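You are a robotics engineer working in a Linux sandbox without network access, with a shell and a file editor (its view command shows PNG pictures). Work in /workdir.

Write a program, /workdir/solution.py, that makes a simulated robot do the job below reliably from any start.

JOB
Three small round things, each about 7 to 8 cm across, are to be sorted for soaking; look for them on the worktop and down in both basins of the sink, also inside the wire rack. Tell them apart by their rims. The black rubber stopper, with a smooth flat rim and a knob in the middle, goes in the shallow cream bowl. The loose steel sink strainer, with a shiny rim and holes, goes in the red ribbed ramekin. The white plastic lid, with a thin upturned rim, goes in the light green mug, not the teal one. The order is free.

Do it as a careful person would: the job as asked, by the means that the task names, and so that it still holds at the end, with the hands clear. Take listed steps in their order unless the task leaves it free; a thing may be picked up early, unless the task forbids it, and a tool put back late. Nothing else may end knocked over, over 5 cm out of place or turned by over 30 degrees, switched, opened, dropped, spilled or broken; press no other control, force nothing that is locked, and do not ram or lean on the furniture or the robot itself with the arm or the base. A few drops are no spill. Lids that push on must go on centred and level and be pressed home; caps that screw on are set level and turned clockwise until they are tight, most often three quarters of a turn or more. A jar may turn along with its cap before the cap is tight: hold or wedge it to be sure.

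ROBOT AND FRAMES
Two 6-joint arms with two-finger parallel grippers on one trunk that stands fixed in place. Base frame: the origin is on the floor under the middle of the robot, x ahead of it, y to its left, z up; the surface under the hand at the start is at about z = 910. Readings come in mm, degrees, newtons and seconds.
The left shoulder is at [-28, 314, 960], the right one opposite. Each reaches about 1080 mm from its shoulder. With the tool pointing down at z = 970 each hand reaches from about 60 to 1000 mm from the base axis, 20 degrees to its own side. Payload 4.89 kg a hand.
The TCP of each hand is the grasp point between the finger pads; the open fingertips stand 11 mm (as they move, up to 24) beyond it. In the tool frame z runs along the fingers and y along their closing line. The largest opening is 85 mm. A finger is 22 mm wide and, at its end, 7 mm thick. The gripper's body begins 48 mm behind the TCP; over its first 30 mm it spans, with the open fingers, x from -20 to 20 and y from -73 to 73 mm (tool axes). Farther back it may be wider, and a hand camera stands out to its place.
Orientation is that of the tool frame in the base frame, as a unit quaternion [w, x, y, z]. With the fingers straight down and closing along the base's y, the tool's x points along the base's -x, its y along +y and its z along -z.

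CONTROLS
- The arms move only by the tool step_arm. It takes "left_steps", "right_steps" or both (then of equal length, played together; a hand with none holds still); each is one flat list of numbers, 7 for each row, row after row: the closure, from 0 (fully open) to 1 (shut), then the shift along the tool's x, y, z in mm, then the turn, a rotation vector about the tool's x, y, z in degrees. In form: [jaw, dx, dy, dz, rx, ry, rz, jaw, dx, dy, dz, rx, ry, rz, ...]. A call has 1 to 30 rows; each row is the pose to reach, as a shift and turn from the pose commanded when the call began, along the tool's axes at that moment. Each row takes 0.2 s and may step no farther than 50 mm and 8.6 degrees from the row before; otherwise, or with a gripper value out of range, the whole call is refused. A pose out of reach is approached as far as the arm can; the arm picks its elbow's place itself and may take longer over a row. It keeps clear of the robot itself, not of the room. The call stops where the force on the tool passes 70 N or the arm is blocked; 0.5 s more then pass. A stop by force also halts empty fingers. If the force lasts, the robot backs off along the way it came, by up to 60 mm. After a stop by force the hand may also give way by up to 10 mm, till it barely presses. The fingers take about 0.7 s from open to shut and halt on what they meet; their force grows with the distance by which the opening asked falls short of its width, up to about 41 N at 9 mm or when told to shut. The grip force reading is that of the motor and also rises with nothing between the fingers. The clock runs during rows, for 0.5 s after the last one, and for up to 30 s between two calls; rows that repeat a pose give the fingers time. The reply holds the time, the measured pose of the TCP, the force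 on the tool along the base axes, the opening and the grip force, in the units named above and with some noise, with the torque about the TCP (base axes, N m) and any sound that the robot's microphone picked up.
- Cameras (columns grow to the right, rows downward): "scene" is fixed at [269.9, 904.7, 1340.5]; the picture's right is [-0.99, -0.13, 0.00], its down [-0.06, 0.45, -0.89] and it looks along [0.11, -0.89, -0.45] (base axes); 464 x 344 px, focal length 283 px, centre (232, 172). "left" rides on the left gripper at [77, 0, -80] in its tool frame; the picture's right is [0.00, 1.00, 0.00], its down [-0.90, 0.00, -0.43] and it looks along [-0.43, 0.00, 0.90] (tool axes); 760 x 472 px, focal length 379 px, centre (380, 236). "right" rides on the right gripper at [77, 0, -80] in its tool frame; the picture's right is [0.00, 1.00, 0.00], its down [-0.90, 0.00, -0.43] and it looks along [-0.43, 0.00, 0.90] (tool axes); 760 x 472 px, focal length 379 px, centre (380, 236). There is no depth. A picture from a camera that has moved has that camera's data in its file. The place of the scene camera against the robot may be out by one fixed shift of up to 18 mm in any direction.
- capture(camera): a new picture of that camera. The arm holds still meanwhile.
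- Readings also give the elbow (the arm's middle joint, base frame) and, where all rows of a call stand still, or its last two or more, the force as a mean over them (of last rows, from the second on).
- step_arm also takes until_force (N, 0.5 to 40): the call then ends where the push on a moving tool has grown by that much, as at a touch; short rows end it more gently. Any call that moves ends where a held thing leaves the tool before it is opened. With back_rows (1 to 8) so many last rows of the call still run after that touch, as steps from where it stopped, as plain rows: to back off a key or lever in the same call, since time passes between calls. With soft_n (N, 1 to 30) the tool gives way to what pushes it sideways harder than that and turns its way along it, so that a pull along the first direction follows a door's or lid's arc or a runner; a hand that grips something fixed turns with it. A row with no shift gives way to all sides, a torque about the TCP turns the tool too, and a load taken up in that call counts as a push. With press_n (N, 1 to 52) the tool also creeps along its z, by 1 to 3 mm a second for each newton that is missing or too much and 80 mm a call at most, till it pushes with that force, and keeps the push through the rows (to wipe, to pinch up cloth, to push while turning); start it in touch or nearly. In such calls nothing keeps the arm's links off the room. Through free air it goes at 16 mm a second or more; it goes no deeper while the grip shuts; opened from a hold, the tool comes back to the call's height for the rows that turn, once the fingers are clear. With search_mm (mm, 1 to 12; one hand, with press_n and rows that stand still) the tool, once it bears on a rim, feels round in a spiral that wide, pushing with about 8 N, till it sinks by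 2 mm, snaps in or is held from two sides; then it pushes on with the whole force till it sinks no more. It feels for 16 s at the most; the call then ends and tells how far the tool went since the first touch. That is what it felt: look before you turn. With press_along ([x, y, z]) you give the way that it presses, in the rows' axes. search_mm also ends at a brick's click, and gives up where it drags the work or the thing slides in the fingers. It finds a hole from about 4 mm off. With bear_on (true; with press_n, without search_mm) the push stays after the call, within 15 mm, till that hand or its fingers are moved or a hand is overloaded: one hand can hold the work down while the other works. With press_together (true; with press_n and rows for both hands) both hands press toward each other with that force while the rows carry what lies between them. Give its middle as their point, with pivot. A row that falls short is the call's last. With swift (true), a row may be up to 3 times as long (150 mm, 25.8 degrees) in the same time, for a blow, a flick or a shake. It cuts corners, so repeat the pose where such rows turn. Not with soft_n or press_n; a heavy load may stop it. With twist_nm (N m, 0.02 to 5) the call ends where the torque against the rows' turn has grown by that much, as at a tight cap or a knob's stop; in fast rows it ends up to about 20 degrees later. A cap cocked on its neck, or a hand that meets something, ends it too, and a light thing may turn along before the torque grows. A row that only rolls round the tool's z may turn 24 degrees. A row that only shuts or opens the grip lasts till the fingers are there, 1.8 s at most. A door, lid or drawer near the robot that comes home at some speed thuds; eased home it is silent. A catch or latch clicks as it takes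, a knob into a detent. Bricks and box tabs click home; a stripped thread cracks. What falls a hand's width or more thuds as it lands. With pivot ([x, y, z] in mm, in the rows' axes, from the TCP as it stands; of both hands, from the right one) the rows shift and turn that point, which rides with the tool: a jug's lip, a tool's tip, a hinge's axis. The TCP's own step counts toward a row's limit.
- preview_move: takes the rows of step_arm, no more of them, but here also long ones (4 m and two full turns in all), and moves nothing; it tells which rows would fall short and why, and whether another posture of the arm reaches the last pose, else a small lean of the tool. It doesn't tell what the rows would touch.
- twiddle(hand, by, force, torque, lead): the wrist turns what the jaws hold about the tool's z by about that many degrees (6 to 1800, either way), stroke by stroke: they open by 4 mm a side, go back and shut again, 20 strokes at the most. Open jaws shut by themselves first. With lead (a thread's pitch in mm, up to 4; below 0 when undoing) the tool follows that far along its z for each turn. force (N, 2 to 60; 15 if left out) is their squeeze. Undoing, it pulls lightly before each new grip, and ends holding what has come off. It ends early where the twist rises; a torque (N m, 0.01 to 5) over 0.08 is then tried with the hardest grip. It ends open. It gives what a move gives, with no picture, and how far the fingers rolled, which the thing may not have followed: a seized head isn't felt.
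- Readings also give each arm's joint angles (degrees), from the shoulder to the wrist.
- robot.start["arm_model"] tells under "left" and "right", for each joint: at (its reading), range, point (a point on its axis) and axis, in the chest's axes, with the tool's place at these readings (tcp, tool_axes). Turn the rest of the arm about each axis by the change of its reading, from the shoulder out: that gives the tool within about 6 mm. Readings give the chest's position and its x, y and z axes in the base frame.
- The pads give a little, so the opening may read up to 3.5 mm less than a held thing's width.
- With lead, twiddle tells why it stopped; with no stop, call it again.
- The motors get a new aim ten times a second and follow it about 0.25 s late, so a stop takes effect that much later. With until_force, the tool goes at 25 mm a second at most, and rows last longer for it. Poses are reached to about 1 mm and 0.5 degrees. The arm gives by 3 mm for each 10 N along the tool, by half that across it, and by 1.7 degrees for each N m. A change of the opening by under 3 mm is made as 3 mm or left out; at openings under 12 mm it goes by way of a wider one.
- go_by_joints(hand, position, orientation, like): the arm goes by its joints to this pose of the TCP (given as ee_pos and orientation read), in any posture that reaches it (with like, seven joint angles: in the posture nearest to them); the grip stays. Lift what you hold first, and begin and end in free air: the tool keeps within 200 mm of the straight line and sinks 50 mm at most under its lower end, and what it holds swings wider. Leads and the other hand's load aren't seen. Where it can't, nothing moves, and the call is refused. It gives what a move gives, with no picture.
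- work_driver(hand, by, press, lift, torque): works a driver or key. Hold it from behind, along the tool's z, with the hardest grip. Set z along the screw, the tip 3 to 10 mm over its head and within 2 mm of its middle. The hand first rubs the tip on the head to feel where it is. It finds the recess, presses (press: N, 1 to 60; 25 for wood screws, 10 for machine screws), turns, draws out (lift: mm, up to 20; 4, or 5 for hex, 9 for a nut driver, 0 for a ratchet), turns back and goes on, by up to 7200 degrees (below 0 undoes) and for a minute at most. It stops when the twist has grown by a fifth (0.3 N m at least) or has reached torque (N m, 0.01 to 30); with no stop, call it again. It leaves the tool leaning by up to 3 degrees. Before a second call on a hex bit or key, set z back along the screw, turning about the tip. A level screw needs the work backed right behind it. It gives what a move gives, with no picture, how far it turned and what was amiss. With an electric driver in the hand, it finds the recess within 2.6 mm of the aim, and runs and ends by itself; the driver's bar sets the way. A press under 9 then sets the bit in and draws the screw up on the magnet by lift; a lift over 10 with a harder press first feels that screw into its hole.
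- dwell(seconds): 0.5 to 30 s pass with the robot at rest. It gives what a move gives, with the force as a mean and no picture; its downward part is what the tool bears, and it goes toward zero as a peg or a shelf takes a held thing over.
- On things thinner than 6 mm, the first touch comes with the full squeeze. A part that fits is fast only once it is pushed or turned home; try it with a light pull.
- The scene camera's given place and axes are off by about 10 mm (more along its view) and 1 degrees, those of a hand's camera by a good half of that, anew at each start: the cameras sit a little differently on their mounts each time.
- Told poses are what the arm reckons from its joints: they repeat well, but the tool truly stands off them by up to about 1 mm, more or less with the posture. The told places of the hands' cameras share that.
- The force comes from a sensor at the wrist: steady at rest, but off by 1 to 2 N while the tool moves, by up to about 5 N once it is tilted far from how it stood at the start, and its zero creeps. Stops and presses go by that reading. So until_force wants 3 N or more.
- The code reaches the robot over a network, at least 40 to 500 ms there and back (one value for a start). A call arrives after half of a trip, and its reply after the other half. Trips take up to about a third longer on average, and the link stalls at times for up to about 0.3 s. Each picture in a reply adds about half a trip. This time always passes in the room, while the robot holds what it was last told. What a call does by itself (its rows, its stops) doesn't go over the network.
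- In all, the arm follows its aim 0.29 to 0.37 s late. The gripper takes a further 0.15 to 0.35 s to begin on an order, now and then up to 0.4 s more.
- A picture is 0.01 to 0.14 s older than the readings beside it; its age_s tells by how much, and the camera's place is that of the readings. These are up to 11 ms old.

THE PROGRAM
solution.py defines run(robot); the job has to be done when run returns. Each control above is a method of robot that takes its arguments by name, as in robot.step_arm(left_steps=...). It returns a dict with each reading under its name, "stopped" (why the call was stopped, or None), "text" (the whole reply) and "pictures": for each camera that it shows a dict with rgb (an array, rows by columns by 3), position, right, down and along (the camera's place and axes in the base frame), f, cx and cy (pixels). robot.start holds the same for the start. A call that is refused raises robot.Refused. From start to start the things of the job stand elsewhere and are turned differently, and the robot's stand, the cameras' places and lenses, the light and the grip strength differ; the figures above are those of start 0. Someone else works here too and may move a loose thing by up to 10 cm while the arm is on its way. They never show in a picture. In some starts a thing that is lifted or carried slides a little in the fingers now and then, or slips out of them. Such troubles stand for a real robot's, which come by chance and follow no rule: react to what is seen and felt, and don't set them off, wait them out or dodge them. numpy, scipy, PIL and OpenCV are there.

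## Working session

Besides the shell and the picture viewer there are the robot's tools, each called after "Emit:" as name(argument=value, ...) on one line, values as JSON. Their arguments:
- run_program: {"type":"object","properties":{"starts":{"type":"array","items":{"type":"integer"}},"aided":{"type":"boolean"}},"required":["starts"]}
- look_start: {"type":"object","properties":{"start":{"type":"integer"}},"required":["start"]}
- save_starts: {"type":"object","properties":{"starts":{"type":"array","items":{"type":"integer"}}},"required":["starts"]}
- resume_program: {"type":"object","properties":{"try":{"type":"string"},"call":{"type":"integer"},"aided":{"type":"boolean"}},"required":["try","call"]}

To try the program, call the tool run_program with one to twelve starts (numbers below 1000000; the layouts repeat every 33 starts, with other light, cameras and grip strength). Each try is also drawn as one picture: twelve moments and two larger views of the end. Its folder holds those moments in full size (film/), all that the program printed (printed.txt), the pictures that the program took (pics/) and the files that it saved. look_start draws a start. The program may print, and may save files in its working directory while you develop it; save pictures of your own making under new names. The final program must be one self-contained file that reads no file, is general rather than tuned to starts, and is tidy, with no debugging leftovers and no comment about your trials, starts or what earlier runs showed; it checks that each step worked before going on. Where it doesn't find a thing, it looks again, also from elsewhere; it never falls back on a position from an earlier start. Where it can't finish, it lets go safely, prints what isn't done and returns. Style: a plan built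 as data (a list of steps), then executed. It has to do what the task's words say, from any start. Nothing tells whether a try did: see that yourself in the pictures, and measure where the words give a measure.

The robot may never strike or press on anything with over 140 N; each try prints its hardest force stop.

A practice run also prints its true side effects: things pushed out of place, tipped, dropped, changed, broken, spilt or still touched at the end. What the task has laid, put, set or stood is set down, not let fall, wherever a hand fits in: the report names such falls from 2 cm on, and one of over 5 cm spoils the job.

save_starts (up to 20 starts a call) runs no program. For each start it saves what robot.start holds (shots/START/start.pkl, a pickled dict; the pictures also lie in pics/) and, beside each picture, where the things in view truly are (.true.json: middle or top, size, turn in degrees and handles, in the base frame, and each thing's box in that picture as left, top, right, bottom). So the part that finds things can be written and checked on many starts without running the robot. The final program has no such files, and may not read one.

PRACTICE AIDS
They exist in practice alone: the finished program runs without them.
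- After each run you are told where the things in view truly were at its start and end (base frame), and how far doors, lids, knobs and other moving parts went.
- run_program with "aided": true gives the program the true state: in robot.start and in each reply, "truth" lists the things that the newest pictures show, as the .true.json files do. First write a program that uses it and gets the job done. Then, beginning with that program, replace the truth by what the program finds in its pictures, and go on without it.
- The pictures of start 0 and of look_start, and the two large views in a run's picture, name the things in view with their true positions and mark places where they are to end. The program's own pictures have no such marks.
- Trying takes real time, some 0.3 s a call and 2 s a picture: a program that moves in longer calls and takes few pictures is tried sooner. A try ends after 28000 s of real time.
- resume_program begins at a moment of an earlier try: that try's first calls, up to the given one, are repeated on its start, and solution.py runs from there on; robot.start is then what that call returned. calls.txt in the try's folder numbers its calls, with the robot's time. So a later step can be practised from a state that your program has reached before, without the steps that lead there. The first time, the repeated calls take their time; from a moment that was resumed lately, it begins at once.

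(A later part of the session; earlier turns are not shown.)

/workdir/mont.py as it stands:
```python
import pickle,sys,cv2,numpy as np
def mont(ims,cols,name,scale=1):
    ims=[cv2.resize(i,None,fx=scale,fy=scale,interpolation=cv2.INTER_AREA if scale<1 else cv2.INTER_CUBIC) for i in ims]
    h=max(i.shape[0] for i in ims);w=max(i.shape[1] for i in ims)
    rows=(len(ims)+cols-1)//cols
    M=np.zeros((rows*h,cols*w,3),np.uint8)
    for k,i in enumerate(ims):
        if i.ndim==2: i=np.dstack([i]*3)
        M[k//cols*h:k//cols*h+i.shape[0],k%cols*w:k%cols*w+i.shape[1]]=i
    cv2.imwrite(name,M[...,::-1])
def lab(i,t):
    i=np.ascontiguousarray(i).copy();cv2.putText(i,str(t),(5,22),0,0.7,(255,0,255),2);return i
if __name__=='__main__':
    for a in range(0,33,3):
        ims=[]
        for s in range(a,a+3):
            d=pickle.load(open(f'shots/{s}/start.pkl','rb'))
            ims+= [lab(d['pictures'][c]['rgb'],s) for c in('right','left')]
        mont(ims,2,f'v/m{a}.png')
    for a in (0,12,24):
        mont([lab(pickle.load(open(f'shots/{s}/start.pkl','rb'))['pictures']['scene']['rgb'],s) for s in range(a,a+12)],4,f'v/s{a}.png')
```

```bash
cd /workdir && cat src/p3_detect.py src/p4_grip.py
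```

```text
# ---------------------------------------------------------------- finding round things

RED, YELLOW, GREEN = (1, -1.6, 0.6), (0, 1, -1), (-0.5, 1, -0.5)


def ramp(value, low, high):
    return np.clip((value - low) / (high - low), 0, 1)


def in_sight(room, view, local):
    """Which points, in the sink's frame, are near enough and not hidden by the worktop."""
    eye = room.to_sink(view.camera()[0])
    seen = norm(local - eye) < 750
    if local[..., 2].max() < WORKTOP_UNDERSIDE:
        for z in (WORKTOP, WORKTOP_UNDERSIDE):
            if eye[2] > z:
                share = (z - local[..., 2:]) / (eye[2] - local[..., 2:])
                a, b, _ = np.moveaxis(local + share * (eye - local), -1, 0)
                seen &= (a > 0) & (a < SINK_LENGTH) & (abs(b) < SINK_HALF_WIDTH)
    return seen


def levels(view, room, local):
    """The log of the colours at a grid of points, with the worktop's as zero; and which are seen."""
    colour, seen = view.sample(room.to_base(local))
    return np.log((colour + 8) / (view.arm.white + 8)), seen & in_sight(room, view, local)


def edges(level):
    """The strength and twice the direction of the edge at each cell, as one complex number."""
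    down, across = np.gradient(blur(level, 0.8), axis=(0, 1))
    return (dot(down, down) - dot(across, across) + 2j * dot(down, across)) / 3


class Place:
    """What a view shows in level rings round a place where a round thing may stand."""

    def __init__(self, view, room, foot):
        self.view, self.room, self.foot = view, room, foot

    def rings(self, inner, outer, z, count=96):
        radii = np.arange(inner, outer + 0.5)[:, None, None]
        return levels(self.view, self.room, self.room.to_sink(self.foot) + radii * circle(1, count) + z * UP)

    def shades(self, inner, outer, z):
        level, seen = self.rings(inner, outer, z)
        return level[seen] if seen.any() else np.full((1, 3), np.nan)

    def grey(self, inner, outer, z, percent=50):
        return np.percentile(self.shades(inner, outer, z).mean(1), percent)

    def tint(self, weights, inner, outer, z, percent=50):
        return np.percentile(self.shades(inner, outer, z) @ weights, percent)

    def colourful(self, inner, outer, z):
        return np.ptp(np.median(self.shades(inner, outer, z), 0))

    def edge_band(self, inner, outer, z):
        level, seen = self.rings(inner - 2, outer + 2, z, int(np.pi * (inner + outer)))
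        return edges(level)[2:-2][seen[2:-2]]

    def roundness(self, inner, outer, z, faint):
        """1 where edges in a band run round the place, -1 where they run out from it."""
        edge = self.edge_band(inner, outer, z)
        return np.sum(edge.real / (abs(edge) + faint ** 2)) / max(len(edge), 1)

    def roughness(self, inner, outer, z, percent):
        return np.percentile(np.sqrt(abs(np.append(self.edge_band(inner, outer, z), 0))), percent)

    def spokes(self, count, inner, outer, z):
        """How much of the shading round a band repeats so many times."""
        level, seen = self.rings(inner, outer, z, 8 * count)
        grey = level.mean(-1)
        detail = np.clip(grey - ndimage.uniform_filter1d(grey, 8, mode="wrap"), -0.2, 0.2) * seen
        waves = (detail * np.exp(0.25j * np.pi * np.arange(8 * count))).reshape(len(grey), 8, -1)
        return abs(waves.sum((0, 2))).sum() / (abs(detail).sum() + 0.01 * seen.size)


def is_lid(place):
    """A plain white disc, without the worktop's speckles."""
    grey, round_about = place.grey(0, 24, 7), place.grey(36, 46, 0)
    white = max(ramp(grey, -0.4, -0.15), ramp(grey, -1.6, -1.2) * ramp(grey - round_about, 0.4, 0.8))
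    plain = ramp(place.roughness(4, 22, 7, 90) * np.exp(grey), 0.035, 0.018)
    return white * plain * ramp(grey - round_about, -0.03, 0.06) * ramp(place.colourful(0, 24, 7), 0.3, 0.18)


def is_stopper(place):
    """A black disc with a smooth rim and nothing shiny; only its knob tells it from the drain."""
    grey, round_about = place.grey(22, 38, 6), place.grey(45, 53, 0)
    black = ramp(grey, -1.0, -1.4) * ramp(grey - round_about, -0.1, -0.35)
    black *= ramp(place.tint(GREEN, 28, 38, 6), 0.27, 0.18) * ramp(place.colourful(0, 36, 6), 0.7, 0.45)
    matt = ramp(max(place.grey(24, 36, 6, 85), place.grey(0, 5, 26, 75)) - grey, 1.1, 0.75)
    knob = place.roundness(18, 20, 24, 0.02)
    a, b, z = place.room.to_sink(place.foot)
    if z < RACK_FLOOR - 1 and (np.hypot(a - DRAIN[0], b - DRAIN[1]) < 16
                               or round_about > place.grey(59, 67, 0) + 0.2):
        return black * matt * ramp(knob, 0.38, 0.5)
    return black * matt * (0.6 + 0.4 * ramp(knob, 0.05, 0.3))


def is_strainer(place):
    """A ring of slots round a dark floor with a shiny pin."""
    slots = ramp(max(place.spokes(16, 26, 31, 9), place.spokes(16, 29, 34, 13)), 0.24, 0.4)
    pin = ramp(place.grey(0, 5, 28, 75) - place.grey(9, 17, 8, 70), 0.3, 0.8)
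    return slots * pin * ramp(place.tint(RED, 20, 38, 15, 75), 0.6, 0.3)


def is_bowl(place):
    """Cream right up to its rim."""
    cream = ramp(place.tint(YELLOW, 55, 82, 42) - place.tint(YELLOW, 94, 104, 42, 30), 0.03, 0.08)
    return cream * ramp(place.grey(55, 82, 42, 10), -1.2, -0.8)


def is_ramekin(place):
    """Red at its rim and not within."""
    red = ramp(place.tint(RED, 42, 47, 45, 92), 0.15, 0.35) * ramp(place.tint(RED, 30, 38, 45, 90), 0.65, 0.4)
    return red * ramp(place.colourful(0, 38, 45), 0.7, 0.5)


def is_mug(place):
    """Green inside; in teal, blue is as strong as green."""
    green = min(place.tint((-1, 1, 0), 32, 40, 89, 25), 2 * place.tint(YELLOW, 32, 40, 89, 25))
    return ramp(green, 0.05, 0.25)


@dataclass(frozen=True)
class Sign:
    """How an item is known: by a round rim, and by a test of what lies within it."""
    radius: float
    rise: float
    faint: float       # edges weaker than this hardly count
    test: object
    least: float       # the score that it takes to be sure


SIGNS = {LID: Sign(31, 7, 0.008, is_lid, 0.45), STOPPER: Sign(41, 6, 0.02, is_stopper, 0.42),
         STRAINER: Sign(40, 23, 0.03, is_strainer, 0.27), BOWL: Sign(88, 42, 0.008, is_bowl, 0.35),
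         RAMEKIN: Sign(44, 45, 0.02, is_ramekin, 0.3), MUG: Sign(41.5, 89, 0.015, is_mug, 0.36)}
ZONES = {WORKTOP: ((WORKTOP_FRONT, 600), (-1250, 700)),
         BASIN_FLOOR: ((40, SINK_LENGTH - 40), (40, SINK_HALF_WIDTH - 40)),
         RACK_FLOOR: ((40, SINK_LENGTH - 40), (40 - SINK_HALF_WIDTH, -40))}


def visible_part(view, room, floor, a_range, b_range):
    """The ranges cut down to what the view shows of a floor; None if it shows none of it."""
    local = level_grid(a_range, b_range, floor + 20, 10)
    seen = view.sample(room.to_base(local))[1] & in_sight(room, view, local)
    places = local[seen & ((worktop_inset(local) > 0) == (floor == WORKTOP))]
    return [(column.min() - 10, column.max() + 10) for column in places.T[:2]] if len(places) else None


def rims(sign, view, room, floor, a_range, b_range, count=12):
    """The places on a floor that best show a rim of the sign's size, each with its score."""
    pad = int(sign.radius) + 3
    local = level_grid(*np.add([a_range, b_range], [-pad, pad]), floor + sign.rise, 1)
    level, seen = levels(view, room, local)
    edge = edges(level)
    edge *= seen / (abs(edge) / 2 + blur(abs(edge), 3) + sign.faint ** 2)
    offset = np.add.outer(np.arange(-pad, pad + 1), 1j * np.arange(-pad, pad + 1))
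    ring = ramp(abs(abs(offset) - sign.radius), 2, 1)
    ring = ring / ring.sum() * np.exp(2j * np.angle(offset))
    fit = (slide(edge.real, ring.real) + slide(edge.imag, ring.imag))[pad:-pad, pad:-pad]
    for _ in range(count):
        score, cell = fit.max(), peak(fit)
        if score < 0.15:
            return
        foot = np.array([a_range[0] + cell[0], b_range[0] + cell[1], floor])
        cv2.circle(fit, (round(cell[1]), round(cell[0])), 12, 0, -1)
        if (worktop_inset(foot) > 0) == (floor == WORKTOP):
            yield score, room.to_base(foot)


def detect(item, view, room, near=None, within=0):
    """The best score for the item in a view, and its foot.

    With near, only places round it count, and that place itself is believed more readily.
    """
    best = 0.0, None
    for floor, ranges in ZONES.items():
        if near is not None:
            ranges = [(max(low, round(middle - within)), min(high, round(middle + within)))
                      for (low, high), middle in zip(ranges, room.to_sink(near))]
        if any(low >= high for low, high in ranges) or (isinstance(item, Dish) and floor < WORKTOP):
            continue
        ranges = visible_part(view, room, floor, *ranges)
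        for score, foot in rims(SIGNS[item], view, room, floor, *ranges) if ranges else []:
            if near is not None and norm(foot - near) < 10:
                score *= 1.7
            if score > best[0] and not room.kept_out(foot + 10 * UP):
                score *= np.nan_to_num(SIGNS[item].test(Place(view, room, foot)))
                best = max(best, (score, foot), key=lambda found: found[0])
    return best


def worktop_colour(views, room):
    local = level_grid((WORKTOP_FRONT + 15, 400), (-1000, -400), WORKTOP, 5)
    samples = [view.sample(room.to_base(local)) for view in views]
    return np.median(np.vstack([colour[seen] for colour, seen in samples]), 0)


def is_bare(spot, views):
    """Whether the views that show a spot on the worktop show nothing but worktop round it."""
    grid = level_grid((-60, 61), (-60, 61), 0, 2)
    disc, plain = norm(grid) < 52, []
    for view in views:
        colour, seen = view.sample(spot + grid)
        if seen[disc].all():
            plain.append(np.ptp(np.log(blur(colour, 3)[disc] + 8), axis=0).max() < 0.22)
    return bool(plain) and np.mean(plain) > 0.5


# The least contrast of a thing in its dish: the lid is pale on a dark floor, the others are dark.
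CONTRASTS = {LID: 1.0, STOPPER: -1.5, STRAINER: -1.1}


def inside_contrast(thing, dish, view, room):
    """How clearly a long stretch of a dish's floor has the thing's shade; 1 or more is a yes."""
    middle, reach = room.to_sink(room.places[dish]), dish.radius - 6
    grid = level_grid((-reach, reach), (-reach, reach), 15, 1)
    level, seen = levels(view, room, middle + grid)
    shade = blur(level.mean(-1), 1.5) / CONTRASTS[thing]
    eye = room.to_sink(view.camera()[0]) - middle
    mouth = grid + (eye - grid) * (dish.height - 15) / (eye[2] - 15)
    seen &= (norm(mouth[..., :2]) < reach) & (norm(grid[..., :2]) < reach)
    if not seen.any():
        return 0.0
    floor = np.where(seen & (norm(grid[..., :2]) < reach - 6), shade, -9).astype(np.float32)
    ends = np.rint(20 + circle(19, 24)[:, :2]).astype(int).tolist()
    lines = [cv2.line(np.zeros((41, 41), np.uint8), ends[i], ends[i + 12], 1) for i in range(12)]
    return max(cv2.erode(floor, line, borderValue=-9).max() for line in lines) - np.percentile(shade[seen], 4)


def carve_rack(views, room, skip):
    """A distance grid of the rack's load: cells that look coloured or bright from all sides."""
    local = Room.GRID_CORNER + Room.CELL * np.moveaxis(np.indices(Room.GRID_SHAPE), 0, -1)
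    local = local.reshape(Room.GRID_SHAPE[0], -1, 3)
    tallest = RACK_TOP + np.clip(80 + 0.75 * outside_rack(local), 5, 80)    # tall things lean on the rim
    solid = (local[..., 2] < tallest) & (room.furniture_distance(room.to_base(local)) > 8)
    for foot in skip:
        solid &= norm(local[..., :2] - room.to_sink(foot)[:2]) > 46
    floor = level_grid((60, 400), (-330, -50), RACK_FLOOR, 4)
    for view in views:
        colour, seen = view.sample(room.to_base(floor))
        if np.mean(seen & in_sight(room, view, floor)) < 0.6:
            continue
        grey = colour[seen & (colour.max(-1) < np.percentile(colour[seen].max(-1), 60))].mean(0)
        level = np.log((blur(view.rgb.astype(np.float32), 1) + 12) / (grey + 12))
        full = (np.ptp(level, axis=-1) > 0.5) | (level.min(-1) > 1.0)
        full = ndimage.binary_opening(ndimage.binary_closing(full), iterations=2)
        empty = (~full & (view.unhidden() > 0)).astype(np.uint8)
        empty[:4] = empty[-4:] = empty[:, :4] = empty[:, -4:] = 0
        pixels = view.project(room.to_base(local)).astype(np.float32)
        looked_through = cv2.remap(empty, pixels, None, cv2.INTER_NEAREST) > 0
        solid &= ~(looked_through & in_sight(room, view, local))
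    solid = ndimage.binary_opening(solid.reshape(Room.GRID_SHAPE))
    outside, inside = ndimage.distance_transform_edt(~solid), ndimage.distance_transform_edt(solid)
    return Room.CELL * np.where(solid, 0.5 - inside, outside - 0.5)


# ---------------------------------------------------------------- choosing how to reach

@dataclass
class Reach:
    """A tool pose at a thing or a dish, and the straight way out from it."""
    cost: float
    tcp: np.ndarray
    axes: np.ndarray
    way_out: np.ndarray


def orientations(side_lean, step=15):
    angles = np.array(list(itertools.product(range(0, 360, step), range(-45, 46, 5),
                                             range(-side_lean, side_lean + 1, 5))), float)
    return tool_axes(angles)


def lean_of(axes):
    return np.degrees(np.arccos(np.clip(-axes[..., 2, 2], -1, 1)))


def tips_drop(axes, gap):
    """How far the fingertips' lowest corner lies below their middle."""
    return 11 * abs(axes[..., 2, 0]) + (gap / 2 + 7.5) * abs(axes[..., 2, 1])


def grip_tcp(thing, foot, axes):
    """The TCP that has the pads on the thing, with the fingertips just clear of what is below."""
    rise = thing.grip_z - thing.tips_z - tips_drop(axes, thing.opening)
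    slope = axes[..., 2, 0]
    across = np.sign(slope) * (np.clip(rise / np.maximum(abs(slope), 1e-6), -11, 11) - 11) / 2
    along = finger_reach(thing.width) + (rise - across * slope) / axes[..., 2, 2]
    return foot + thing.grip_z * UP - across[..., None] * axes[..., 0] - along[..., None] * axes[..., 2]


def release_tcp(hold, seat, axes, narrow):
    """The TCP that has the held thing on its seat, or the fingertips just over a narrow mouth."""
    thing, upright = hold.thing, axes @ hold.axes[:, 2]
    tcp = seat + thing.height / 2 * (UP - upright) - axes @ hold.foot
    if narrow:
        tips = finger_reach(thing.width) * -axes[..., 2, 2] + tips_drop(axes, thing.width)
        tcp[..., 2] = seat[2] + tips + 2
    return tcp


def reach_costs(arm, room, tcp, axes, way_out, gap, hold=None):
    """A cost for each pose with its way out: upright and roomy is best; inf if it can't be."""
    shares = np.array([0, 0.15, 0.3, 0.5, 0.75, 1])
    way = tcp[:, None] + shares[:, None] * way_out[:, None]
    postures, allowed = arm.solve(way, np.repeat(axes[:, None], len(shares), 1))
    costs = np.full(len(tcp), np.inf)
    usable = np.flatnonzero(allowed.all(1) & (np.ptp(postures[..., 5], axis=1) < 1))
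    usable = usable[arm.clearance(postures[usable, 0], room, gap) > -3]
    for part in np.array_split(usable, len(usable) // 100 + 1) if len(usable) else []:
        free = arm.clearance(postures[part].reshape(-1, 6), room, gap).reshape(len(part), -1)
        outer = arm.clearance(postures[part, -1], room, gap, hold)
        least, pose = free.min(1), np.degrees(postures[part, 0])
        cost = (lean_of(axes[part]) + 5 * np.maximum(12 - least, 0) + np.maximum(25 - outer, 0)
                + 0.04 * abs(pose[:, 5]) + 0.5 * np.maximum(25 - (pose[:, 2] - pose[:, 1]), 0))
        costs[part] = np.where((least > -3) & (outer > 3), cost, np.inf)
    return costs


def grip_options(arm, room, thing, foot, axes):
    tcp = grip_tcp(thing, foot, axes)
    way_out = -axes[..., 2] * (90 if foot[2] > WORKTOP - 20 else 140)
    return reach_costs(arm, room, tcp, axes, way_out, thing.opening), tcp, way_out


def release_costs(arm, room, thing, seat, narrow, axes):
    """For each way to grip, the cost of the best release at the seat that it allows."""
    tcp = grip_tcp(thing, seat, axes)
    costs = reach_costs(arm, room, tcp + 2 * narrow * UP, axes, 90 * UP + 0 * tcp, thing.opening)
    usable = np.isfinite(costs)
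    if not usable.any():
        return costs
    off_level = np.degrees(np.arccos(np.clip(axes[:, 2] @ axes[usable, 2].T, -1, 1)))
    return np.where(off_level <= thing.slack, costs[usable] + 0.8 * off_level, np.inf).min(1)


def plan_grip(arm, room, thing, foot, seat, narrow, keep=None):
    """The best grip that also lets the thing be put on the seat; keep is a favoured one."""
    axes = orientations(thing.side_lean)
    costs, tcp, way_out = grip_options(arm, room, thing, foot, axes)
    if np.isfinite(costs).any():
        costs = costs + release_costs(arm, room, thing, seat, narrow, axes)
    favour = 0 if keep is None else 8 * np.all(abs(axes - keep) < 1e-6, (1, 2))
    best = np.argmin(costs - favour)
    return Reach(costs[best], tcp[best], axes[best], way_out[best])


def plan_release(arm, room, seat, narrow):
    """The best pose in which to let go of the held thing."""
    hold = arm.hold
    axes = np.concatenate([orientations(hold.thing.side_lean), arm.axes[None]])
    off_level = np.degrees(np.arccos(np.clip(axes[:, 2] @ hold.axes[:, 2], -1, 1)))
    axes, off_level = (values[off_level <= hold.thing.slack] for values in (axes, off_level))
    tcp = release_tcp(hold, seat, axes, narrow)
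    costs = reach_costs(arm, room, tcp, axes, 90 * UP + 0 * tcp, hold.thing.opening, hold)
    spin = np.degrees(abs(arm.solve(tcp, axes)[0][:, 5] - arm.posture[5]))
    costs = costs + 1.5 * off_level + 0.08 * spin
    best = np.argmin(costs)
    if costs[best] == np.inf:
        raise NoWay(f"the {arm.name} hand cannot put the {hold.thing.name} there")
    return Reach(costs[best], tcp[best], axes[best], 90 * UP)


def look_postures(arm, room, target, distance, slant, spin):
    """Postures that show the target above the fingers, best first.

    The view should run along slant (sink frame, per mm of descent), the hand be spun by spin.
    """
    angles = itertools.product(range(0, 360, 15), range(-40, 41, 8), range(-24, 25, 8))
    axes = np.repeat(tool_axes(list(angles)), 3, 0)
    farther = np.tile([0, 0.2, 0.45], len(axes) // 3)
    ray = axes @ [-0.27, 0, 0.963]
    eye = target - ray * (distance * (1 + farther))[:, None]
    postures, allowed = arm.solve(eye - axes @ [77, 0, -80], axes)
    wanted = room.axes @ [slant[0], slant[1], -1]
    costs = np.degrees(np.arccos(np.clip(ray @ wanted / norm(wanted), -1, 1)))
    costs += 40 * farther + 0.15 * lean_of(axes)
    if spin is None:
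        costs += 0.04 * np.degrees(abs(postures[:, 5] - arm.posture[5]) + abs(postures[:, 5]))
    else:
        costs += 0.4 * abs(np.degrees(postures[:, 5]) - spin)
    shares = np.linspace(0, 0.75, 12)[:, None]
    sight = room.furniture_distance(eye[:, None] + shares * (target - eye)[:, None])
    allowed &= np.all(sight > 40 * shares[:, 0], 1)
    order = [i for i in np.argsort(costs) if allowed[i]]
    for first in range(0, len(order), 100):
        some = postures[order[first:first + 100]]
        yield from some[arm.clearance(some, room, arm.gap, arm.hold) > room.margin + 10]
```

```bash
cd /workdir && cat src/p5_body.py src/p2_view.py dev/wrap.py; cat ev.py ins.py lg.py common.py; ls runs cache
```

```text
# ---------------------------------------------------------------- moving and looking

class Body:
    """Moves the arms, works the fingers and takes pictures."""
    ROW_MM, ROW_DEGREES, CALL_ROWS = 35.0, 5.5, 28

    def __init__(self, robot):
        self.robot = robot
        self.arms = {name: Arm(name, robot.start) for name in ("right", "left")}
        self.room = Room(list(self.arms.values()))

    def play(self, arm, poses, **options):
        """Go through tool poses, one a row; tell why the arm was stopped, if it was."""
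        for first in range(0, len(poses), self.CALL_ROWS):
            part, rows = poses[first:first + self.CALL_ROWS], []
            for tcp, axes in part + part[-1:] * 2:
                turn = Rotation.from_matrix(arm.axes.T @ axes).as_rotvec(degrees=True)
                rows += [arm.closure, *((tcp - arm.tcp) @ arm.axes), *turn]
            reply = self.robot.step_arm(**{arm.name + "_steps": list(map(float, rows))}, **options)
            arm.read(reply)
            if arm.hold and (arm.gap < arm.hold.thing.squeeze + 3 or "left the tool" in str(reply["stopped"])):
                thing, foot = arm.hold.thing, arm.tcp + arm.axes @ arm.hold.foot
                arm.hold = None
                raise Lost(thing, foot, "slipped out of the fingers")
            if reply["stopped"]:
                return reply["stopped"]
        return None

    def go_straight(self, arm, tcp, axes=None, row_mm=ROW_MM, **options):
        turn = np.zeros(3) if axes is None else Rotation.from_matrix(arm.axes.T @ axes).as_rotvec()
        count = int(max(norm(tcp - arm.tcp) / row_mm, np.degrees(norm(turn)) / self.ROW_DEGREES)) + 1
        poses = [(arm.tcp + t * (tcp - arm.tcp), arm.axes @ Rotation.from_rotvec(t * turn).as_matrix())
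                 for t in np.arange(1, count + 1) / count]
        return self.play(arm, poses, **options)

    def feel_towards(self, arm, tcp, axes=None, force=5.0):
        """Go slowly to a place or to the first touch; True if it touched."""
        return bool(self.go_straight(arm, tcp, axes, 5.0, until_force=force))

    def go_round(self, arm, goal):
        """Go to a posture by a free way."""
        start = arm.posture
        poses = [arm.chain(start)[1:]]
        for via in find_route(arm, goal, self.room):
            _, tcp, axes = arm.chain(np.linspace(start, via, 40))
            turns = Rotation.from_matrix(np.swapaxes(axes[:-1], 1, 2) @ axes[1:]).magnitude()
            rows = 39 * max(norm(np.diff(tcp, axis=0)).max() / self.ROW_MM,
                            np.degrees(turns.max()) / self.ROW_DEGREES)
            poses += zip(*arm.chain(np.linspace(start, via, int(np.ceil(rows)) + 1)[1:])[1:])
            start = via
        stopped = self.play(arm, poses)
        if stopped:
            reached = int(np.argmin([norm(tcp - arm.tcp) for tcp, _ in poses]))
            self.go_straight(arm, *poses[max(reached - 2, 0)])
            raise Blocked(f"the {arm.name} arm met something: {stopped}")
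        if norm(arm.tcp - poses[-1][0]) > 10:
            raise NoWay(f"the {arm.name} arm fell short")

    def go_to(self, arm, tcp, axes):
        self.go_round(arm, arm.solve(tcp, axes)[0])

    def set_gap(self, arm, gap):
        arm.closure = float(np.clip(1 - gap / 85, 0, 1))
        arm.read(self.robot.step_arm(**{arm.name + "_steps": [arm.closure, 0, 0, 0, 0, 0, 0] * 3}))

    def park(self, arm):
        """Fold an arm up at its own side, high over everything."""
        rests = np.radians([[arm.side * bearing, -28, 55, 90, 0, 0] for bearing in range(50, -21, -10)])
        rest = rests[np.argmax(arm.clearance(rests, self.room, arm.gap) > self.room.margin + 10)]
        if norm((arm.posture - rest) * Arm.TRAVEL) > 30:
            self.go_round(arm, rest)

    def make_way_for(self, arm):
        for other in self.arms.values():
            if other is not arm:
                self.park(other)

    def look(self, arm):
        return View(self.robot.capture(camera=arm.name)["pictures"][arm.name], arm)

    def look_at(self, arm, target, distance, slant=(0, 0), spin=None):
        """A view of a place, as nearly in the way asked for as the arm can get."""
        postures = look_postures(arm, self.room, target, distance, slant, spin)
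        for posture in itertools.islice(postures, 0, 12, 3):
            try:
                self.go_round(arm, posture)
            except NoWay:
                continue
            return self.look(arm)
        raise NoWay(f"the {arm.name} camera cannot get a view of that place")


# ---------------------------------------------------------------- pictures

class View:
    """A picture with its camera; a hand's picture knows what the hand itself hides."""

    def __init__(self, picture, arm=None):
        self.rgb, self.arm = picture["rgb"], arm
        self.focal = picture["f"]
        self.centre = np.array([picture["cx"], picture["cy"]]) - 0.5
        self.told_place = np.array(picture["position"], float)
        told = np.column_stack([picture["right"], picture["down"], picture["along"]])
        self.told_axes = Rotation.from_matrix(told).as_matrix()
        if arm:
            self.tcp, self.tool, self.gap, self.hold = arm.tcp, arm.axes, arm.gap, arm.hold

    def camera(self, mount=None):
        if mount is None:
            mount = self.arm.mount if self.arm else np.zeros(6)
        twist = Rotation.from_rotvec(mount[3:], degrees=True).as_matrix()
        return self.told_place + self.told_axes @ mount[:3], self.told_axes @ twist

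    def project(self, points):
        place, axes = self.camera()
        rel = (points - place) @ axes
        return self.centre + self.focal * rel[..., :2] / np.maximum(rel[..., 2:], 1)

    def on_plane(self, pixels, z, mount=None):
        place, axes = self.camera(mount)
        rays = np.column_stack([(pixels - self.centre) / self.focal, np.ones(len(pixels))]) @ axes.T
        return place + rays * (z - place[2]) / rays[:, 2:]

    def unhidden(self, with_load=False):
        """The pixels that show neither the fingers nor what they hold."""
        mask = np.ones(self.rgb.shape[:2], np.uint8)
        if not self.arm:
            return mask
        pad = 1.5 if self.arm.mount.any() else 10
        tip, half = finger_reach(self.gap), self.gap / 2
        sections = [(11, half, half + 8, tip), (11, half, half + 15, tip - 7),
                    (12, half, half + 16, tip - 36), (15, half - 1, half + 35, tip - 46),
                    (19, max(half - 22, 0), 76, -60)]
        solids = [np.array([(sx * (x + pad), side * y, z + pad) for x, y0, y1, z in pair
                            for sx in (-1, 1) for y in (y0 - pad, y1 + pad)])
                  for pair in zip(sections, sections[1:]) for side in (-1, 1)]
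        if self.hold and not with_load:
            rim = circle(self.hold.thing.radius + 4, 24)
            body = np.vstack([rim - 4 * UP, rim + self.hold.thing.height * UP])
            solids.append(self.hold.foot + body @ self.hold.axes.T)
        for solid in solids:
            pixels = np.clip(self.project(self.tcp + solid @ self.tool.T), -3000, 3000)
            cv2.fillConvexPoly(mask, cv2.convexHull(pixels.astype(np.int32)), 0)
        return mask

    def sample(self, points, with_load=False):
        """The colours at a grid of points, and which of them are in sight."""
        pixels = np.clip(self.project(points), -9, 9999).astype(np.float32)
        colour = cv2.remap(self.rgb, pixels, None, cv2.INTER_CUBIC, borderMode=cv2.BORDER_REPLICATE)
        seen = cv2.remap(self.unhidden(with_load), pixels, None, cv2.INTER_NEAREST)
        return colour.astype(np.float32), seen > 0


def level_grid(a_range, b_range, z, step):
    a, b = np.meshgrid(np.arange(*a_range, step), np.arange(*b_range, step), indexing="ij")
    return np.dstack([a, b, np.full(a.shape, z)]).astype(float)


def blur(image, sigma):
    return cv2.GaussianBlur(image, (0, 0), sigma)


def slide(image, kernel):
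    return cv2.filter2D(image.astype(np.float32), -1, kernel.astype(np.float32),
                        borderType=cv2.BORDER_CONSTANT)


def peak(score):
    """The row and column of a map's highest point, to a fraction of a cell."""
    i, j = np.unravel_index(np.argmax(score), score.shape)
    padded = np.pad(score, 1, mode="edge")
    lines = padded[i:i + 3, j + 1], padded[i + 1, j:j + 3]
    return np.array([i, j]) + [0.5 * (a - c) / min(a - 2 * b + c, -1e-9) for a, b, c in lines]


def worktop_inset(local):
    """How far places in the sink's frame lie inside the worktop's edges."""
    a, b = local[..., 0], local[..., 1]
    hole = corner_distance(abs(a - SINK_LENGTH / 2) - SINK_LENGTH / 2, abs(b) - SINK_HALF_WIDTH)
    return np.minimum(hole, a - WORKTOP_FRONT)


def spot_sink(views):
    """The sink's rough pose: where a dark opening of its size lies in a bright worktop."""
    step = 10
    grid = level_grid((-600, 1800), (-1300, 1900), WORKTOP, step)
    evidence = np.zeros(grid.shape[:2], np.float32)
    for view in views:
        colour, seen = view.sample(grid)
        seen &= norm(grid - view.told_place) < 1400
        level = np.log(colour.min(-1) + 10)
        evidence += seen * np.clip(3 * (level - np.percentile(level[seen], 90) + 0.5), -1, 1)
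    offsets = level_grid((-700, 701), (-700, 701), 0, step)
    middle, best = np.array([SINK_LENGTH / 2, 0, 0]), (-np.inf, None)
    for yaw in np.radians(np.arange(-75, 76, 2.5)):
        local = offsets @ turn_z(yaw) + middle
        a, b = local[..., 0], abs(local[..., 1])
        around = (a > WORKTOP_FRONT) & (a < SINK_LENGTH) & (b < SINK_HALF_WIDTH + 120)
        score = slide(evidence, around * np.where(worktop_inset(local) > 0, 1.0, -0.6))
        if score.max() > best[0]:
            origin = grid[0, 0] + np.append(peak(score) * step, 0) - turn_z(yaw) @ middle
            best = score.max(), (origin[0], origin[1], yaw)
    return np.array(best[1])


def fit_sink(views, rough):
    """Refine the sink's pose on the bright worktop's edges: in front, and round the sink."""
    edge = [(0, b, -1, 0) for b in range(-350, 351, 10)]    # a place, and the way into the worktop
    edge += [(a, -SINK_HALF_WIDTH, 0, -1) for a in range(40, int(SINK_LENGTH) - 40, 5)]
    edge += [(WORKTOP_FRONT, b, 1, 0) for b in range(-1000, 351, 15)]
    edge = np.array(edge, float)
    edge, inward = np.pad(edge[:, :2], ((0, 0), (0, 1))), np.pad(edge[:, 2:], ((0, 0), (0, 1)))
    images = [(view, np.log(blur(view.rgb.min(-1).astype(np.float32), 1) + 10), view.unhidden())
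              for view in views]
    scale = np.array([1, 1, 500])

    def mismatch(x, width):
        axes = turn_z(x[2] / scale[2])
        rim, normal = edge @ axes.T + [x[0], x[1], 0], inward @ axes.T
        total = np.sum((x - rough * scale) ** 2) / 200
        for view, level, mask in images:
            face_seen = dot(view.camera()[0] - rim, normal) < 0
            line = rim + np.where(face_seen, WORKTOP_UNDERSIDE, WORKTOP)[:, None] * UP
            steps = np.array([-1, -0.6, -0.2, 0.2, 0.6, 1])[:, None, None] * width
            pixels = np.clip(view.project(line + steps * normal), -9, 9999).astype(np.float32)
            values = cv2.remap(level, pixels, None, cv2.INTER_LINEAR)
            seen = cv2.remap(mask, pixels, None, cv2.INTER_NEAREST).all(0)
            total -= np.sum(seen * np.tanh(values[3:].mean(0) - values[:3].mean(0)))
        return total

    def refined(x):
        for width in (40, 15, 6):
            simplex = x + np.vstack([np.zeros(3), np.eye(3) * width / 2])
            x = optimize.minimize(mismatch, x, (width,), "Nelder-Mead",
                                  options={"initial_simplex": simplex, "xatol": 0.2, "fatol": 0.2}).x
        return x

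    fits = [refined(rough * scale + turn_z(rough[2]) @ [0, b, 0]) for b in (-35, 0, 35)]
    return min(fits, key=lambda x: mismatch(x, 6)) / scale


def speckle_matches(views, room, reach):
    """Pixels in pairs of views that show the same speckles of the worktop."""
    half = 22
    local = level_grid((WORKTOP_FRONT, 460), (-1050, 0), WORKTOP, 1)
    grid, flats = room.to_base(local), []
    for view in views:
        colour, seen = view.sample(grid)
        level = np.log(colour.mean(-1) + 20)
        usable = seen & (worktop_inset(local) > 12) & (norm(grid - view.camera()[0]) < 650)
        flats.append((view, np.clip(blur(level, 1.2) - blur(level, 4), -0.04, 0.04),
                      ndimage.minimum_filter(usable, 2 * half + 9)))
    border, matches = half + reach, []
    for (one, flat_1, ok_1), (two, flat_2, ok_2) in itertools.combinations(flats, 2):
        found = []
        for i in range(border, grid.shape[0] - border, 36):
            for j in range(border, grid.shape[1] - border, 36):
                if not (ok_1[i, j] and ok_2[i, j]):
                    continue
                patch = flat_1[i - half:i + half + 1, j - half:j + half + 1]
                area = flat_2[i - border:i + border + 1, j - border:j + border + 1]
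                score = cv2.matchTemplate(area, patch, cv2.TM_CCOEFF_NORMED)
                if score.max() > 0.6:
                    shift = room.axes @ np.append(peak(score) - reach, 0)
                    found.append((one.project(grid[i, j]), two.project(grid[i, j] + shift)))
        if len(found) >= 5:
            matches.append((one, two, *np.swapaxes(found, 0, 1)))
    return matches


def fit_mount(arm, views, room):
    """Correct the hand camera's mount so that its views of the worktop agree; True if they do."""
    for reach, scales in ((30, (6, 2, 0.7)), (5, (0.4,))):
        matches = speckle_matches(views, room, reach)
        if len(matches) < 3:
            return False

        def errors(mount):
            gaps = [one.on_plane(p, WORKTOP, mount) - two.on_plane(q, WORKTOP, mount)
                    for one, two, p, q in matches]
            return np.concatenate([np.vstack(gaps)[:, :2].ravel(), mount / [30, 30, 30, 3, 3, 3]])

        for scale in scales:
            arm.mount = optimize.least_squares(errors, arm.mount, loss="cauchy", f_scale=scale).x
    return np.sum(abs(errors(arm.mount)) < 0.6) > max(100, 0.5 * len(errors(arm.mount)))




# ================================================================ practice wrapper
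import pickle as _pickle, time as _time
_run = run
_NAMES = {"sink stopper": "sink stopper", "sink strainer": "sink strainer", "plastic lid": "plastic lid", "cream bowl": "cream bowl", "red ramekin": "ramekin", "light green mug": "green mug"}
_T, _LOG, _S, _V = {}, [], {}, {}
import builtins as _b


def print(*a):
    with open("trace.txt", "a") as f:
        _b.print(*a, file=f)
    t = str(a[0])
    if t[0] not in " [" and " is in the " not in t:
        _b.print(t[:110])


def _foot(item):
    t = _T.get(_NAMES[item.name])
    if t is None:
        return None
    p = np.array(list(t["centre"][:2]) + [t["foot_top_z"][0]], float)
    if item is MUG:
        a = np.radians(t["yaw"]); p[:2] -= 18.5 * np.array([np.cos(a), np.sin(a)])
    return p


class _Robot:
    def __init__(s, r):
        s.r, s.start, s.Refused, s.n, s.last = r, r.start, r.Refused, 0, r.start
        for t in r.start.get("truth") or []:
            _T[t["name"]] = t

    def __getattr__(s, name):
        def call(**k):
            r = getattr(s.r, name)(**k); s.n += 1; s.last = {**s.last, **r}
            for t in r.get("truth") or []:
                _T[t["name"]] = t
            if r.get("stopped") and "as much as was asked" not in r["stopped"]:
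                print("   call", s.n, "STOPPED", r["stopped"], r["left_finger_gap"], r["right_finger_gap"])
            return r
        return call


def run(robot):
    global detect, inside_contrast
    np.set_printoptions(precision=1, suppress=True, linewidth=200)
    rb = _Robot(robot)
    look = Body.look

    def logged(self, arm):
        import inspect
        v = look(self, arm); _S["b"] = self
        st = [f for f in inspect.stack(0)[1:7]]
        _LOG.append(dict(pic=rb.last["pictures"][arm.name], hand=arm.name, tcp=arm.tcp, axes=arm.axes, gap=arm.gap, call=rb.n,
                         hold=arm.hold and (arm.hold.thing.name, arm.hold.foot, arm.hold.axes), truth=rb.last.get("truth"),
                         stack=[f.function for f in st], places={i.name: p for i, p in self.room.places.items()}))
        v.index = len(_LOG) - 1
        if arm.hold and rb.last.get("truth"):
            t = _T[_NAMES[arm.hold.thing.name]]; h = arm.hold
            mid = arm.tcp + arm.axes @ (h.foot + h.axes[:, 2] * h.thing.height / 2)
            print("      in hand off", (np.array(t["centre"]) - mid) @ arm.axes, "tilt", t.get("tilt"), "model", round(float(np.degrees(np.arccos(min(1, arm.axes[2] @ h.axes[:, 2])))), 1))
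        return v
    Body.look = logged
    real = detect

    def det(item, view, room, near=None, within=0):
        if USE_TRUTH:
            p = _foot(item)
            if p is None:
                return 0, None
            p[2] = room.zone_floor(p)
            return 1, p
        sc, p = real(item, view, room, near, within)
        if near is not None or sc >= SIGNS[item].least:
            t = _foot(item)
            print(f"      pic {view.index} {item.name} {sc:.2f}", p, "" if t is None or p is None else f"err {p - t}")
        return sc, p
    detect = det
    inside = inside_contrast

    def ins(thing, dish, view, room):
        t = _foot(thing) is not None and _foot(dish) is not None and norm((_foot(thing) - _foot(dish))[:2]) < dish.radius - 10
        r = inside(thing, dish, view, room)
        print("      inside", thing.name, round(float(r), 2), "truth", t)
        if _T:
            _V[thing.name] = (bool(t), round(float(r), 1), _T.get(_NAMES[thing.name], {}).get("tilt"))
        return r
    inside_contrast = ins
    for name in ("calibrate", "place_sink", "survey", "map_room", "search", "look_for", "choose_leg", "take", "let_go", "put_in", "put_down", "lies_in", "feel_towards", "set_gap", "clear_hands"):
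        def wrap(name=name, f=getattr(Sorter, name)):
            def g(self, *a, **k):
                t, r = _time.process_time(), "raised"
                try:
                    r = f(self, *a, **k)
                    return r
                finally:
                    arm = a[0] if a and isinstance(a[0], Arm) else None
                    x = ""
                    if arm: x = f"{arm.name} tcp {arm.tcp} lean {lean_of(arm.axes):.0f} gap {arm.gap} F {rb.last[arm.name + '_wrist_force']}"
                    if name == "feel_towards": x += f" aim {a[1]}"
                    if name == "calibrate": x = self.arms[k["hand"]].mount
                    if name == "place_sink": x = self.room.sink * [1, 1, 57.3]
                    if name == "choose_leg" and r != "raised": r = (r[0].name, r[1])
                    print(f"[{rb.n} t{rb.last['time']:.0f} cpu{_time.process_time() - t:.0f}] {name}", [i.name for i in a if isinstance(i, (Thing, Dish))], x, "" if r is None else f"-> {r}")
            return g
        setattr(Sorter, name, wrap())
    try:
        _run(rb)
    finally:
        _b.print(list(_V.values()))
        b = _S.get("b") or Body(robot)
        for e in _LOG:
            e["pic"] = dict(e["pic"], rgb=cv2.imencode(".png", e["pic"]["rgb"])[1])
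        _pickle.dump(dict(log=_LOG, mount={h: a.mount for h, a in b.arms.items()}, sink=b.room.sink, rack=None if b.room.rack_load is None else b.room.rack_load.astype(np.float16),
                          start={k: v for k, v in robot.start.items() if k != "pictures"}), open("log.pkl", "wb"))
from cand import *
def sc(a):
    r,names=a;V,room,A,D=loadlog(r,S);IT={i.name:i for i in S.SIGNS};out=[]
    for x in one(r):
        if not any(n in x['item'] for n in names):continue
        it=IT[x['item']];b={0:(0,None),1:(0,None),2:(0,None)}
        for (s,p),l in zip(x['C'],x['lab']):
            if s>b[l][0]:
                s=s*np.nan_to_num(S.SIGNS[it].test(S.Place(V[x['i']],room,p)))
                if s>b[l][0]:b[l]=(float(s),p)
        out.append(dict(x,ts=b[1][0],te=None if b[1][1] is None else S.norm(b[1][1]-x['t']),fs=b[0][0],fp=b[0][1],fl=None if b[0][1] is None else room.to_sink(b[0][1]),ds=b[2][0],id=(r[:3]+r[9:],x['i'])))
    return out
if __name__=='__main__':
    names=sys.argv[1].split(',');runs=allruns(sys.argv[2:]);t=time.time();R=sum(Pool(2).map(sc,[(r,names) for r in runs],1),[]);pickle.dump(R,open('ev.pkl','wb'));print('time',round(time.time()-t))
    for it in S.SIGNS:
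        X=[x for x in R if x['item']==it.name]
        if not X:continue
        print('==',it.name)
        for lbl,G in(('near',[x for x in X if x['vis']>.9 and x['dist']<330]),('far',[x for x in X if x['vis']>.9 and 330<=x['dist']<560]),('partnear',[x for x in X if .3<x['vis']<=.9 and x['dist']<330])):
            if not G:continue
            E=[x['te'] for x in G if x['ts']>.2] or [0]
            print(' ',lbl,len(G),'score',np.percentile([x['ts'] for x in G],[0,10,50,90]).round(2),'err',np.percentile(E,[50,90,100]).round(1),'low',[(*x['id'],round(x['ts'],2)) for x in sorted(G,key=lambda x:x['ts'])[:4]])
        best={r[:3]+r[9:]:round(max([x['ts'] for x in X if x['run']==r and x['kind'] in('calibrate','survey')] or [0]),2) for r in runs};print('  survey best',sorted(best.items(),key=lambda x:x[1])[:6])
        print('  false',[(*x['id'],round(x['fs'],2),'T%.2f'%x['ts'],x['fl'].astype(int).tolist(),None if x['t'] is None else round(S.norm(x['fp']-x['t']))) for x in sorted(X,key=lambda x:-x['fs']*(x['fs']>x['ts']-.1))[:7] if x['fs']>0.1 and x['fs']>x['ts']-.1])
from cand import *
O={}
for r in allruns(sys.argv[1:]):
    V,room,A,D=loadlog(r,S)
    for v in V:
        for th,d in((S.LID,S.MUG),(S.STOPPER,S.BOWL),(S.STRAINER,S.RAMEKIN)):
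            p=v.F.get(d.name)
            if p is None:continue
            e=v.camera()[0]-p
            if S.norm(e[:2])>.3*e[2] or v.sample(p+S.circle(d.radius*.6,12)[None]+[0,0,20])[1].mean()<.7:continue
            t=v.F.get(th.name);ins=(t is None and not v.hold and 'lies_in' in v.e['stack'] and th is S.LID) or t is not None and S.norm((t-p)[:2])<d.radius-10 and t[2]<945
            room.places[d]=p;O.setdefault((d.name,bool(ins)),[]).append((round(float(S.inside_contrast(th,d,v,room)),2),r[:3]+r[9:],v.index))
for k in sorted(O):print(k,len(O[k]),sorted(O[k],reverse=not k[1])[:6])
from common import *
import cv2
from mont import *
def loadlog(run,S):
    D=pickle.load(open(sorted(glob.glob(f'/workdir/runs/{run}/log.pkl')or glob.glob(f'/workdir/runs/{run}*/log.pkl'))[0],'rb'))
    A={h:S.Arm(h,D['start']) for h in('left','right')};room=S.Room(list(A.values()));room.set_sink(D['sink']);room.margin=30
    if D['rack'] is not None:room.rack_load=D['rack'].astype(np.float32)
    IT={i.name:i for i in S.SIGNS};V=[]
    for i,e in enumerate(D['log']):
        a=A[e['hand']];a.mount=D['mount'][e['hand']];a.tcp,a.axes,a.gap=e['tcp'],e['axes'],e['gap']
        a.hold=e['hold'] and S.Hold(IT[e['hold'][0]],*e['hold'][1:])
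        v=S.View(dict(e['pic'],rgb=cv2.imdecode(e['pic']['rgb'],1)),a);v.e=e;v.index=i;v.T={t['name']:t for t in e['truth'] or []};v.F=feet(v.T);V.append(v)
    for h in A:A[h].white=S.worktop_colour([v for v in V if v.arm.name==h and 'calibrate' in v.e['stack']],room)
    return V,room,A,D
if __name__=='__main__':
    import sys
    S=load();V,room,A,D=loadlog(sys.argv[1],S)
    idx=eval('np.r_['+sys.argv[2]+']') if len(sys.argv)>2 else range(len(V))
    idx=[i for i in idx if i<len(V)]
    n=len(idx);cols=6 if n>20 else 4 if n>6 else 3 if n>4 else 2
    mont([lab(V[i].rgb,f"{i} {[s for s in V[i].e['stack'] if s not in('look_at','g','take_views','<genexpr>','spot','look_again')][0]}") for i in idx],cols,'v/a.png',min(1,1750/760/cols))
import json,pickle,glob,numpy as np
def load(parts=None):
    import types,sys
    m=types.ModuleType('sol');sys.modules['sol']=m
    exec(compile(''.join(open(f).read() for f in sorted(glob.glob('/workdir/src/p*.py'))),'sol','exec'),m.__dict__);return m
def truth(s):
    s%=33;T={}
    for c in ('scene','left','right'):
        for t in json.load(open(f'/workdir/shots/{s}/pics/000_{c}.true.json'))['things']:T[t['name']]=t
    a=np.radians(T["sink strainer"]["yaw"]+90);R=np.array([[np.cos(a),-np.sin(a)],[np.sin(a),np.cos(a)]])
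    o=np.array(T['sink strainer']['centre'][:2])-R@[265,-290];return T,np.array([*o,a])
def feet(T):
    F={}
    for n,k in(('sink stopper',)*2,('sink strainer',)*2,('plastic lid',)*2,('cream bowl',)*2,('red ramekin','ramekin'),('light green mug','green mug')):
        if k not in T:continue
        t=T[k];p=np.array(t['centre'][:2]+[t['foot_top_z'][0]])
        if k=='green mug':a=np.radians(t['yaw']);p[:2]-=18.5*np.array([np.cos(a),np.sin(a)])
        F[n]=p
    return F
cache:
009_start0.pkl
010_start13.pkl
010_start14.pkl
010_start29.pkl
010_start3.pkl
f_bowl.pk
f_lid.pk
f_mug.pk
f_ramekin.pk
f_stopper.pk
f_strainer.pk

runs:
003_start13
004_start0
005_start0
006_start0
007_start0
008_start0
009_start0
010_start13
010_start14
010_start29
010_start3
011_start1
011_start2
011_start4
011_start5
011_start6
011_start7
012_start10
012_start11
012_start12
012_start15
012_start16
012_start17
012_start18
012_start19
012_start20
012_start4
012_start8
012_start9
```

```bash
cd /workdir && cat runs/012_start18/trace.txt | cut -c1-200 | tail -50; python3 lg.py 012_start18 21:28; cat cand.py
```

```text
the red ramekin is not where it was
[121 t352 cpu6] look_for ['red ramekin']  -> False
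      pic 44 red ramekin 0.43 [ 441.7 -337.4  910. ] err [-3.3  0.6 -0. ]
[128 t376 cpu3] look_for ['red ramekin']  -> True
[128 t376 cpu9] search ['red ramekin']  
      pic 45 red ramekin 0.00 [ 438.1 -330.7  910. ] err [-6.9  7.3 -0. ]
[132 t389 cpu0] lies_in ['sink strainer', 'red ramekin']  -> raised
the red ramekin is not where it was
      pic 47 red ramekin 0.35 [ 443.6 -339.   910. ] err [-1.4 -1.  -0. ]
[136 t395 cpu2] look_for ['red ramekin']  -> True
[136 t395 cpu2] search ['red ramekin']  
      pic 48 red ramekin 0.06 [ 438.1 -330.7  910. ] err [-6.9  7.3 -0. ]
[138 t398 cpu0] lies_in ['sink strainer', 'red ramekin']  -> raised
the red ramekin is not where it was
      pic 50 red ramekin 0.59 [ 443.5 -339.   910. ] err [-1.5 -1.  -0. ]
[142 t403 cpu1] look_for ['red ramekin']  -> True
[142 t403 cpu1] search ['red ramekin']  
      pic 51 red ramekin 0.00 None 
[144 t406 cpu0] lies_in ['sink strainer', 'red ramekin']  -> raised
the red ramekin is not where it was
      pic 53 red ramekin 0.35 [ 443.5 -338.8  910. ] err [-1.5 -0.8 -0. ]
[148 t411 cpu2] look_for ['red ramekin']  -> True
[148 t411 cpu2] search ['red ramekin']  
      pic 54 red ramekin 0.00 [ 452.  -330.7  910. ] err [ 7.   7.3 -0. ]
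[150 t414 cpu0] lies_in ['sink strainer', 'red ramekin']  -> raised
the red ramekin is not where it was
[171 t464 cpu10] look_for ['red ramekin']  -> False
      pic 67 red ramekin 0.47 [ 441.7 -337.2  910. ] err [-3.3  0.8 -0. ]
[178 t488 cpu4] look_for ['red ramekin']  -> True
[178 t488 cpu14] search ['red ramekin']  
      pic 68 red ramekin 0.00 None 
[182 t503 cpu0] lies_in ['sink strainer', 'red ramekin']  -> raised
the red ramekin is not where it was
      pic 70 red ramekin 0.51 [ 443.4 -338.6  910. ] err [-1.6 -0.6 -0. ]
[186 t508 cpu2] look_for ['red ramekin']  -> True
[186 t508 cpu2] search ['red ramekin']  
      pic 71 red ramekin 0.00 None 
[188 t512 cpu0] lies_in ['sink strainer', 'red ramekin']  -> raised
the red ramekin is not where it was
sort: the sink strainer would not go in
      pic 72 light green mug 1.33 [ 595.6 -340.9  910. ] err [-0.5 -0.3 -0. ]
      inside plastic lid 1.15 truth True
[190 t515 cpu0] lies_in ['plastic lid', 'light green mug']  -> True
      pic 73 cream bowl 1.30 [ 600.3 -137.8  910. ] err [ 0.3  0.2 -0. ]
      inside sink stopper 1.87 truth True
[192 t518 cpu0] lies_in ['sink stopper', 'cream bowl']  -> True
[193 t524 cpu0] clear_hands []  
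the plastic lid is in the light green mug
the sink stopper is in the cream bowl
the sink strainer is NOT in the red ramekin
# all rim candidates in the logged views, labelled; cached per run
from lg import *
import sys,time,os
from multiprocessing import Pool
S=load();cv2.setNumThreads(1)
def kind(v):return [s for s in v.e['stack'] if s not in('look_at','g','take_views','<genexpr>','spot','look_again')][0]
def one(r):
    f=f'cache/{r}.pkl'
    if os.path.exists(f):return pickle.load(open(f,'rb'))
    V,room,A,D=loadlog(r,S);out=[]
    for v in V:
        if not v.T:continue
        for it in S.SIGNS:
            if v.hold and v.hold.thing is it:continue
            t=v.F.get(it.name);indish=t is not None and isinstance(it,S.Thing) and (t[2]>913 or 900<t[2]<908)
            vis=0
            if t is not None and not indish:
                ring=t+S.circle(it.radius,24)+[0,0,S.SIGNS[it].rise];vis=(v.sample(ring[None])[1]&S.in_sight(room,v,room.to_sink(ring[None]))).mean()
            C=[]
            for floor,rg in S.ZONES.items():
                if isinstance(it,S.Dish) and floor<910:continue
                rg=S.visible_part(v,room,floor,*rg)
                if rg:C+=list(S.rims(S.SIGNS[it],v,room,floor,*rg))
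            lab_=[0 if t is None else 2 if indish and S.norm((p-t)[:2])<45 else 1 if S.norm(p-t)<12 else 0 for s,p in C]
            out.append(dict(run=r,i=v.index,item=it.name,C=C,lab=lab_,vis=vis,t=t,dist=None if t is None else S.norm(t-v.camera()[0]),kind=kind(v)))
    pickle.dump(out,open(f,'wb'));return out
def allruns(pre=None):return [x.split('/')[1] for p in (pre or ['009','0[1-9]']) for x in sorted(glob.glob(f'runs/{p}*/log.pkl'))]
if __name__=='__main__':
    os.makedirs('cache',exist_ok=True);t=time.time();R=sum(Pool(2).map(one,allruns(sys.argv[1:]),1),[]);print(time.time()-t,len(R))
    for it in S.SIGNS:
        X=[x for x in R if x['item']==it.name];G=[x for x in X if x['vis']>.75]
        print(it.name,'cands',sum(len(x['C']) for x in X),'visible',len(G),'missed',[(x['run'][9:],x['i'],round(x['dist']),round(x['vis'],1)) for x in G if 1 not in x['lab']])
```

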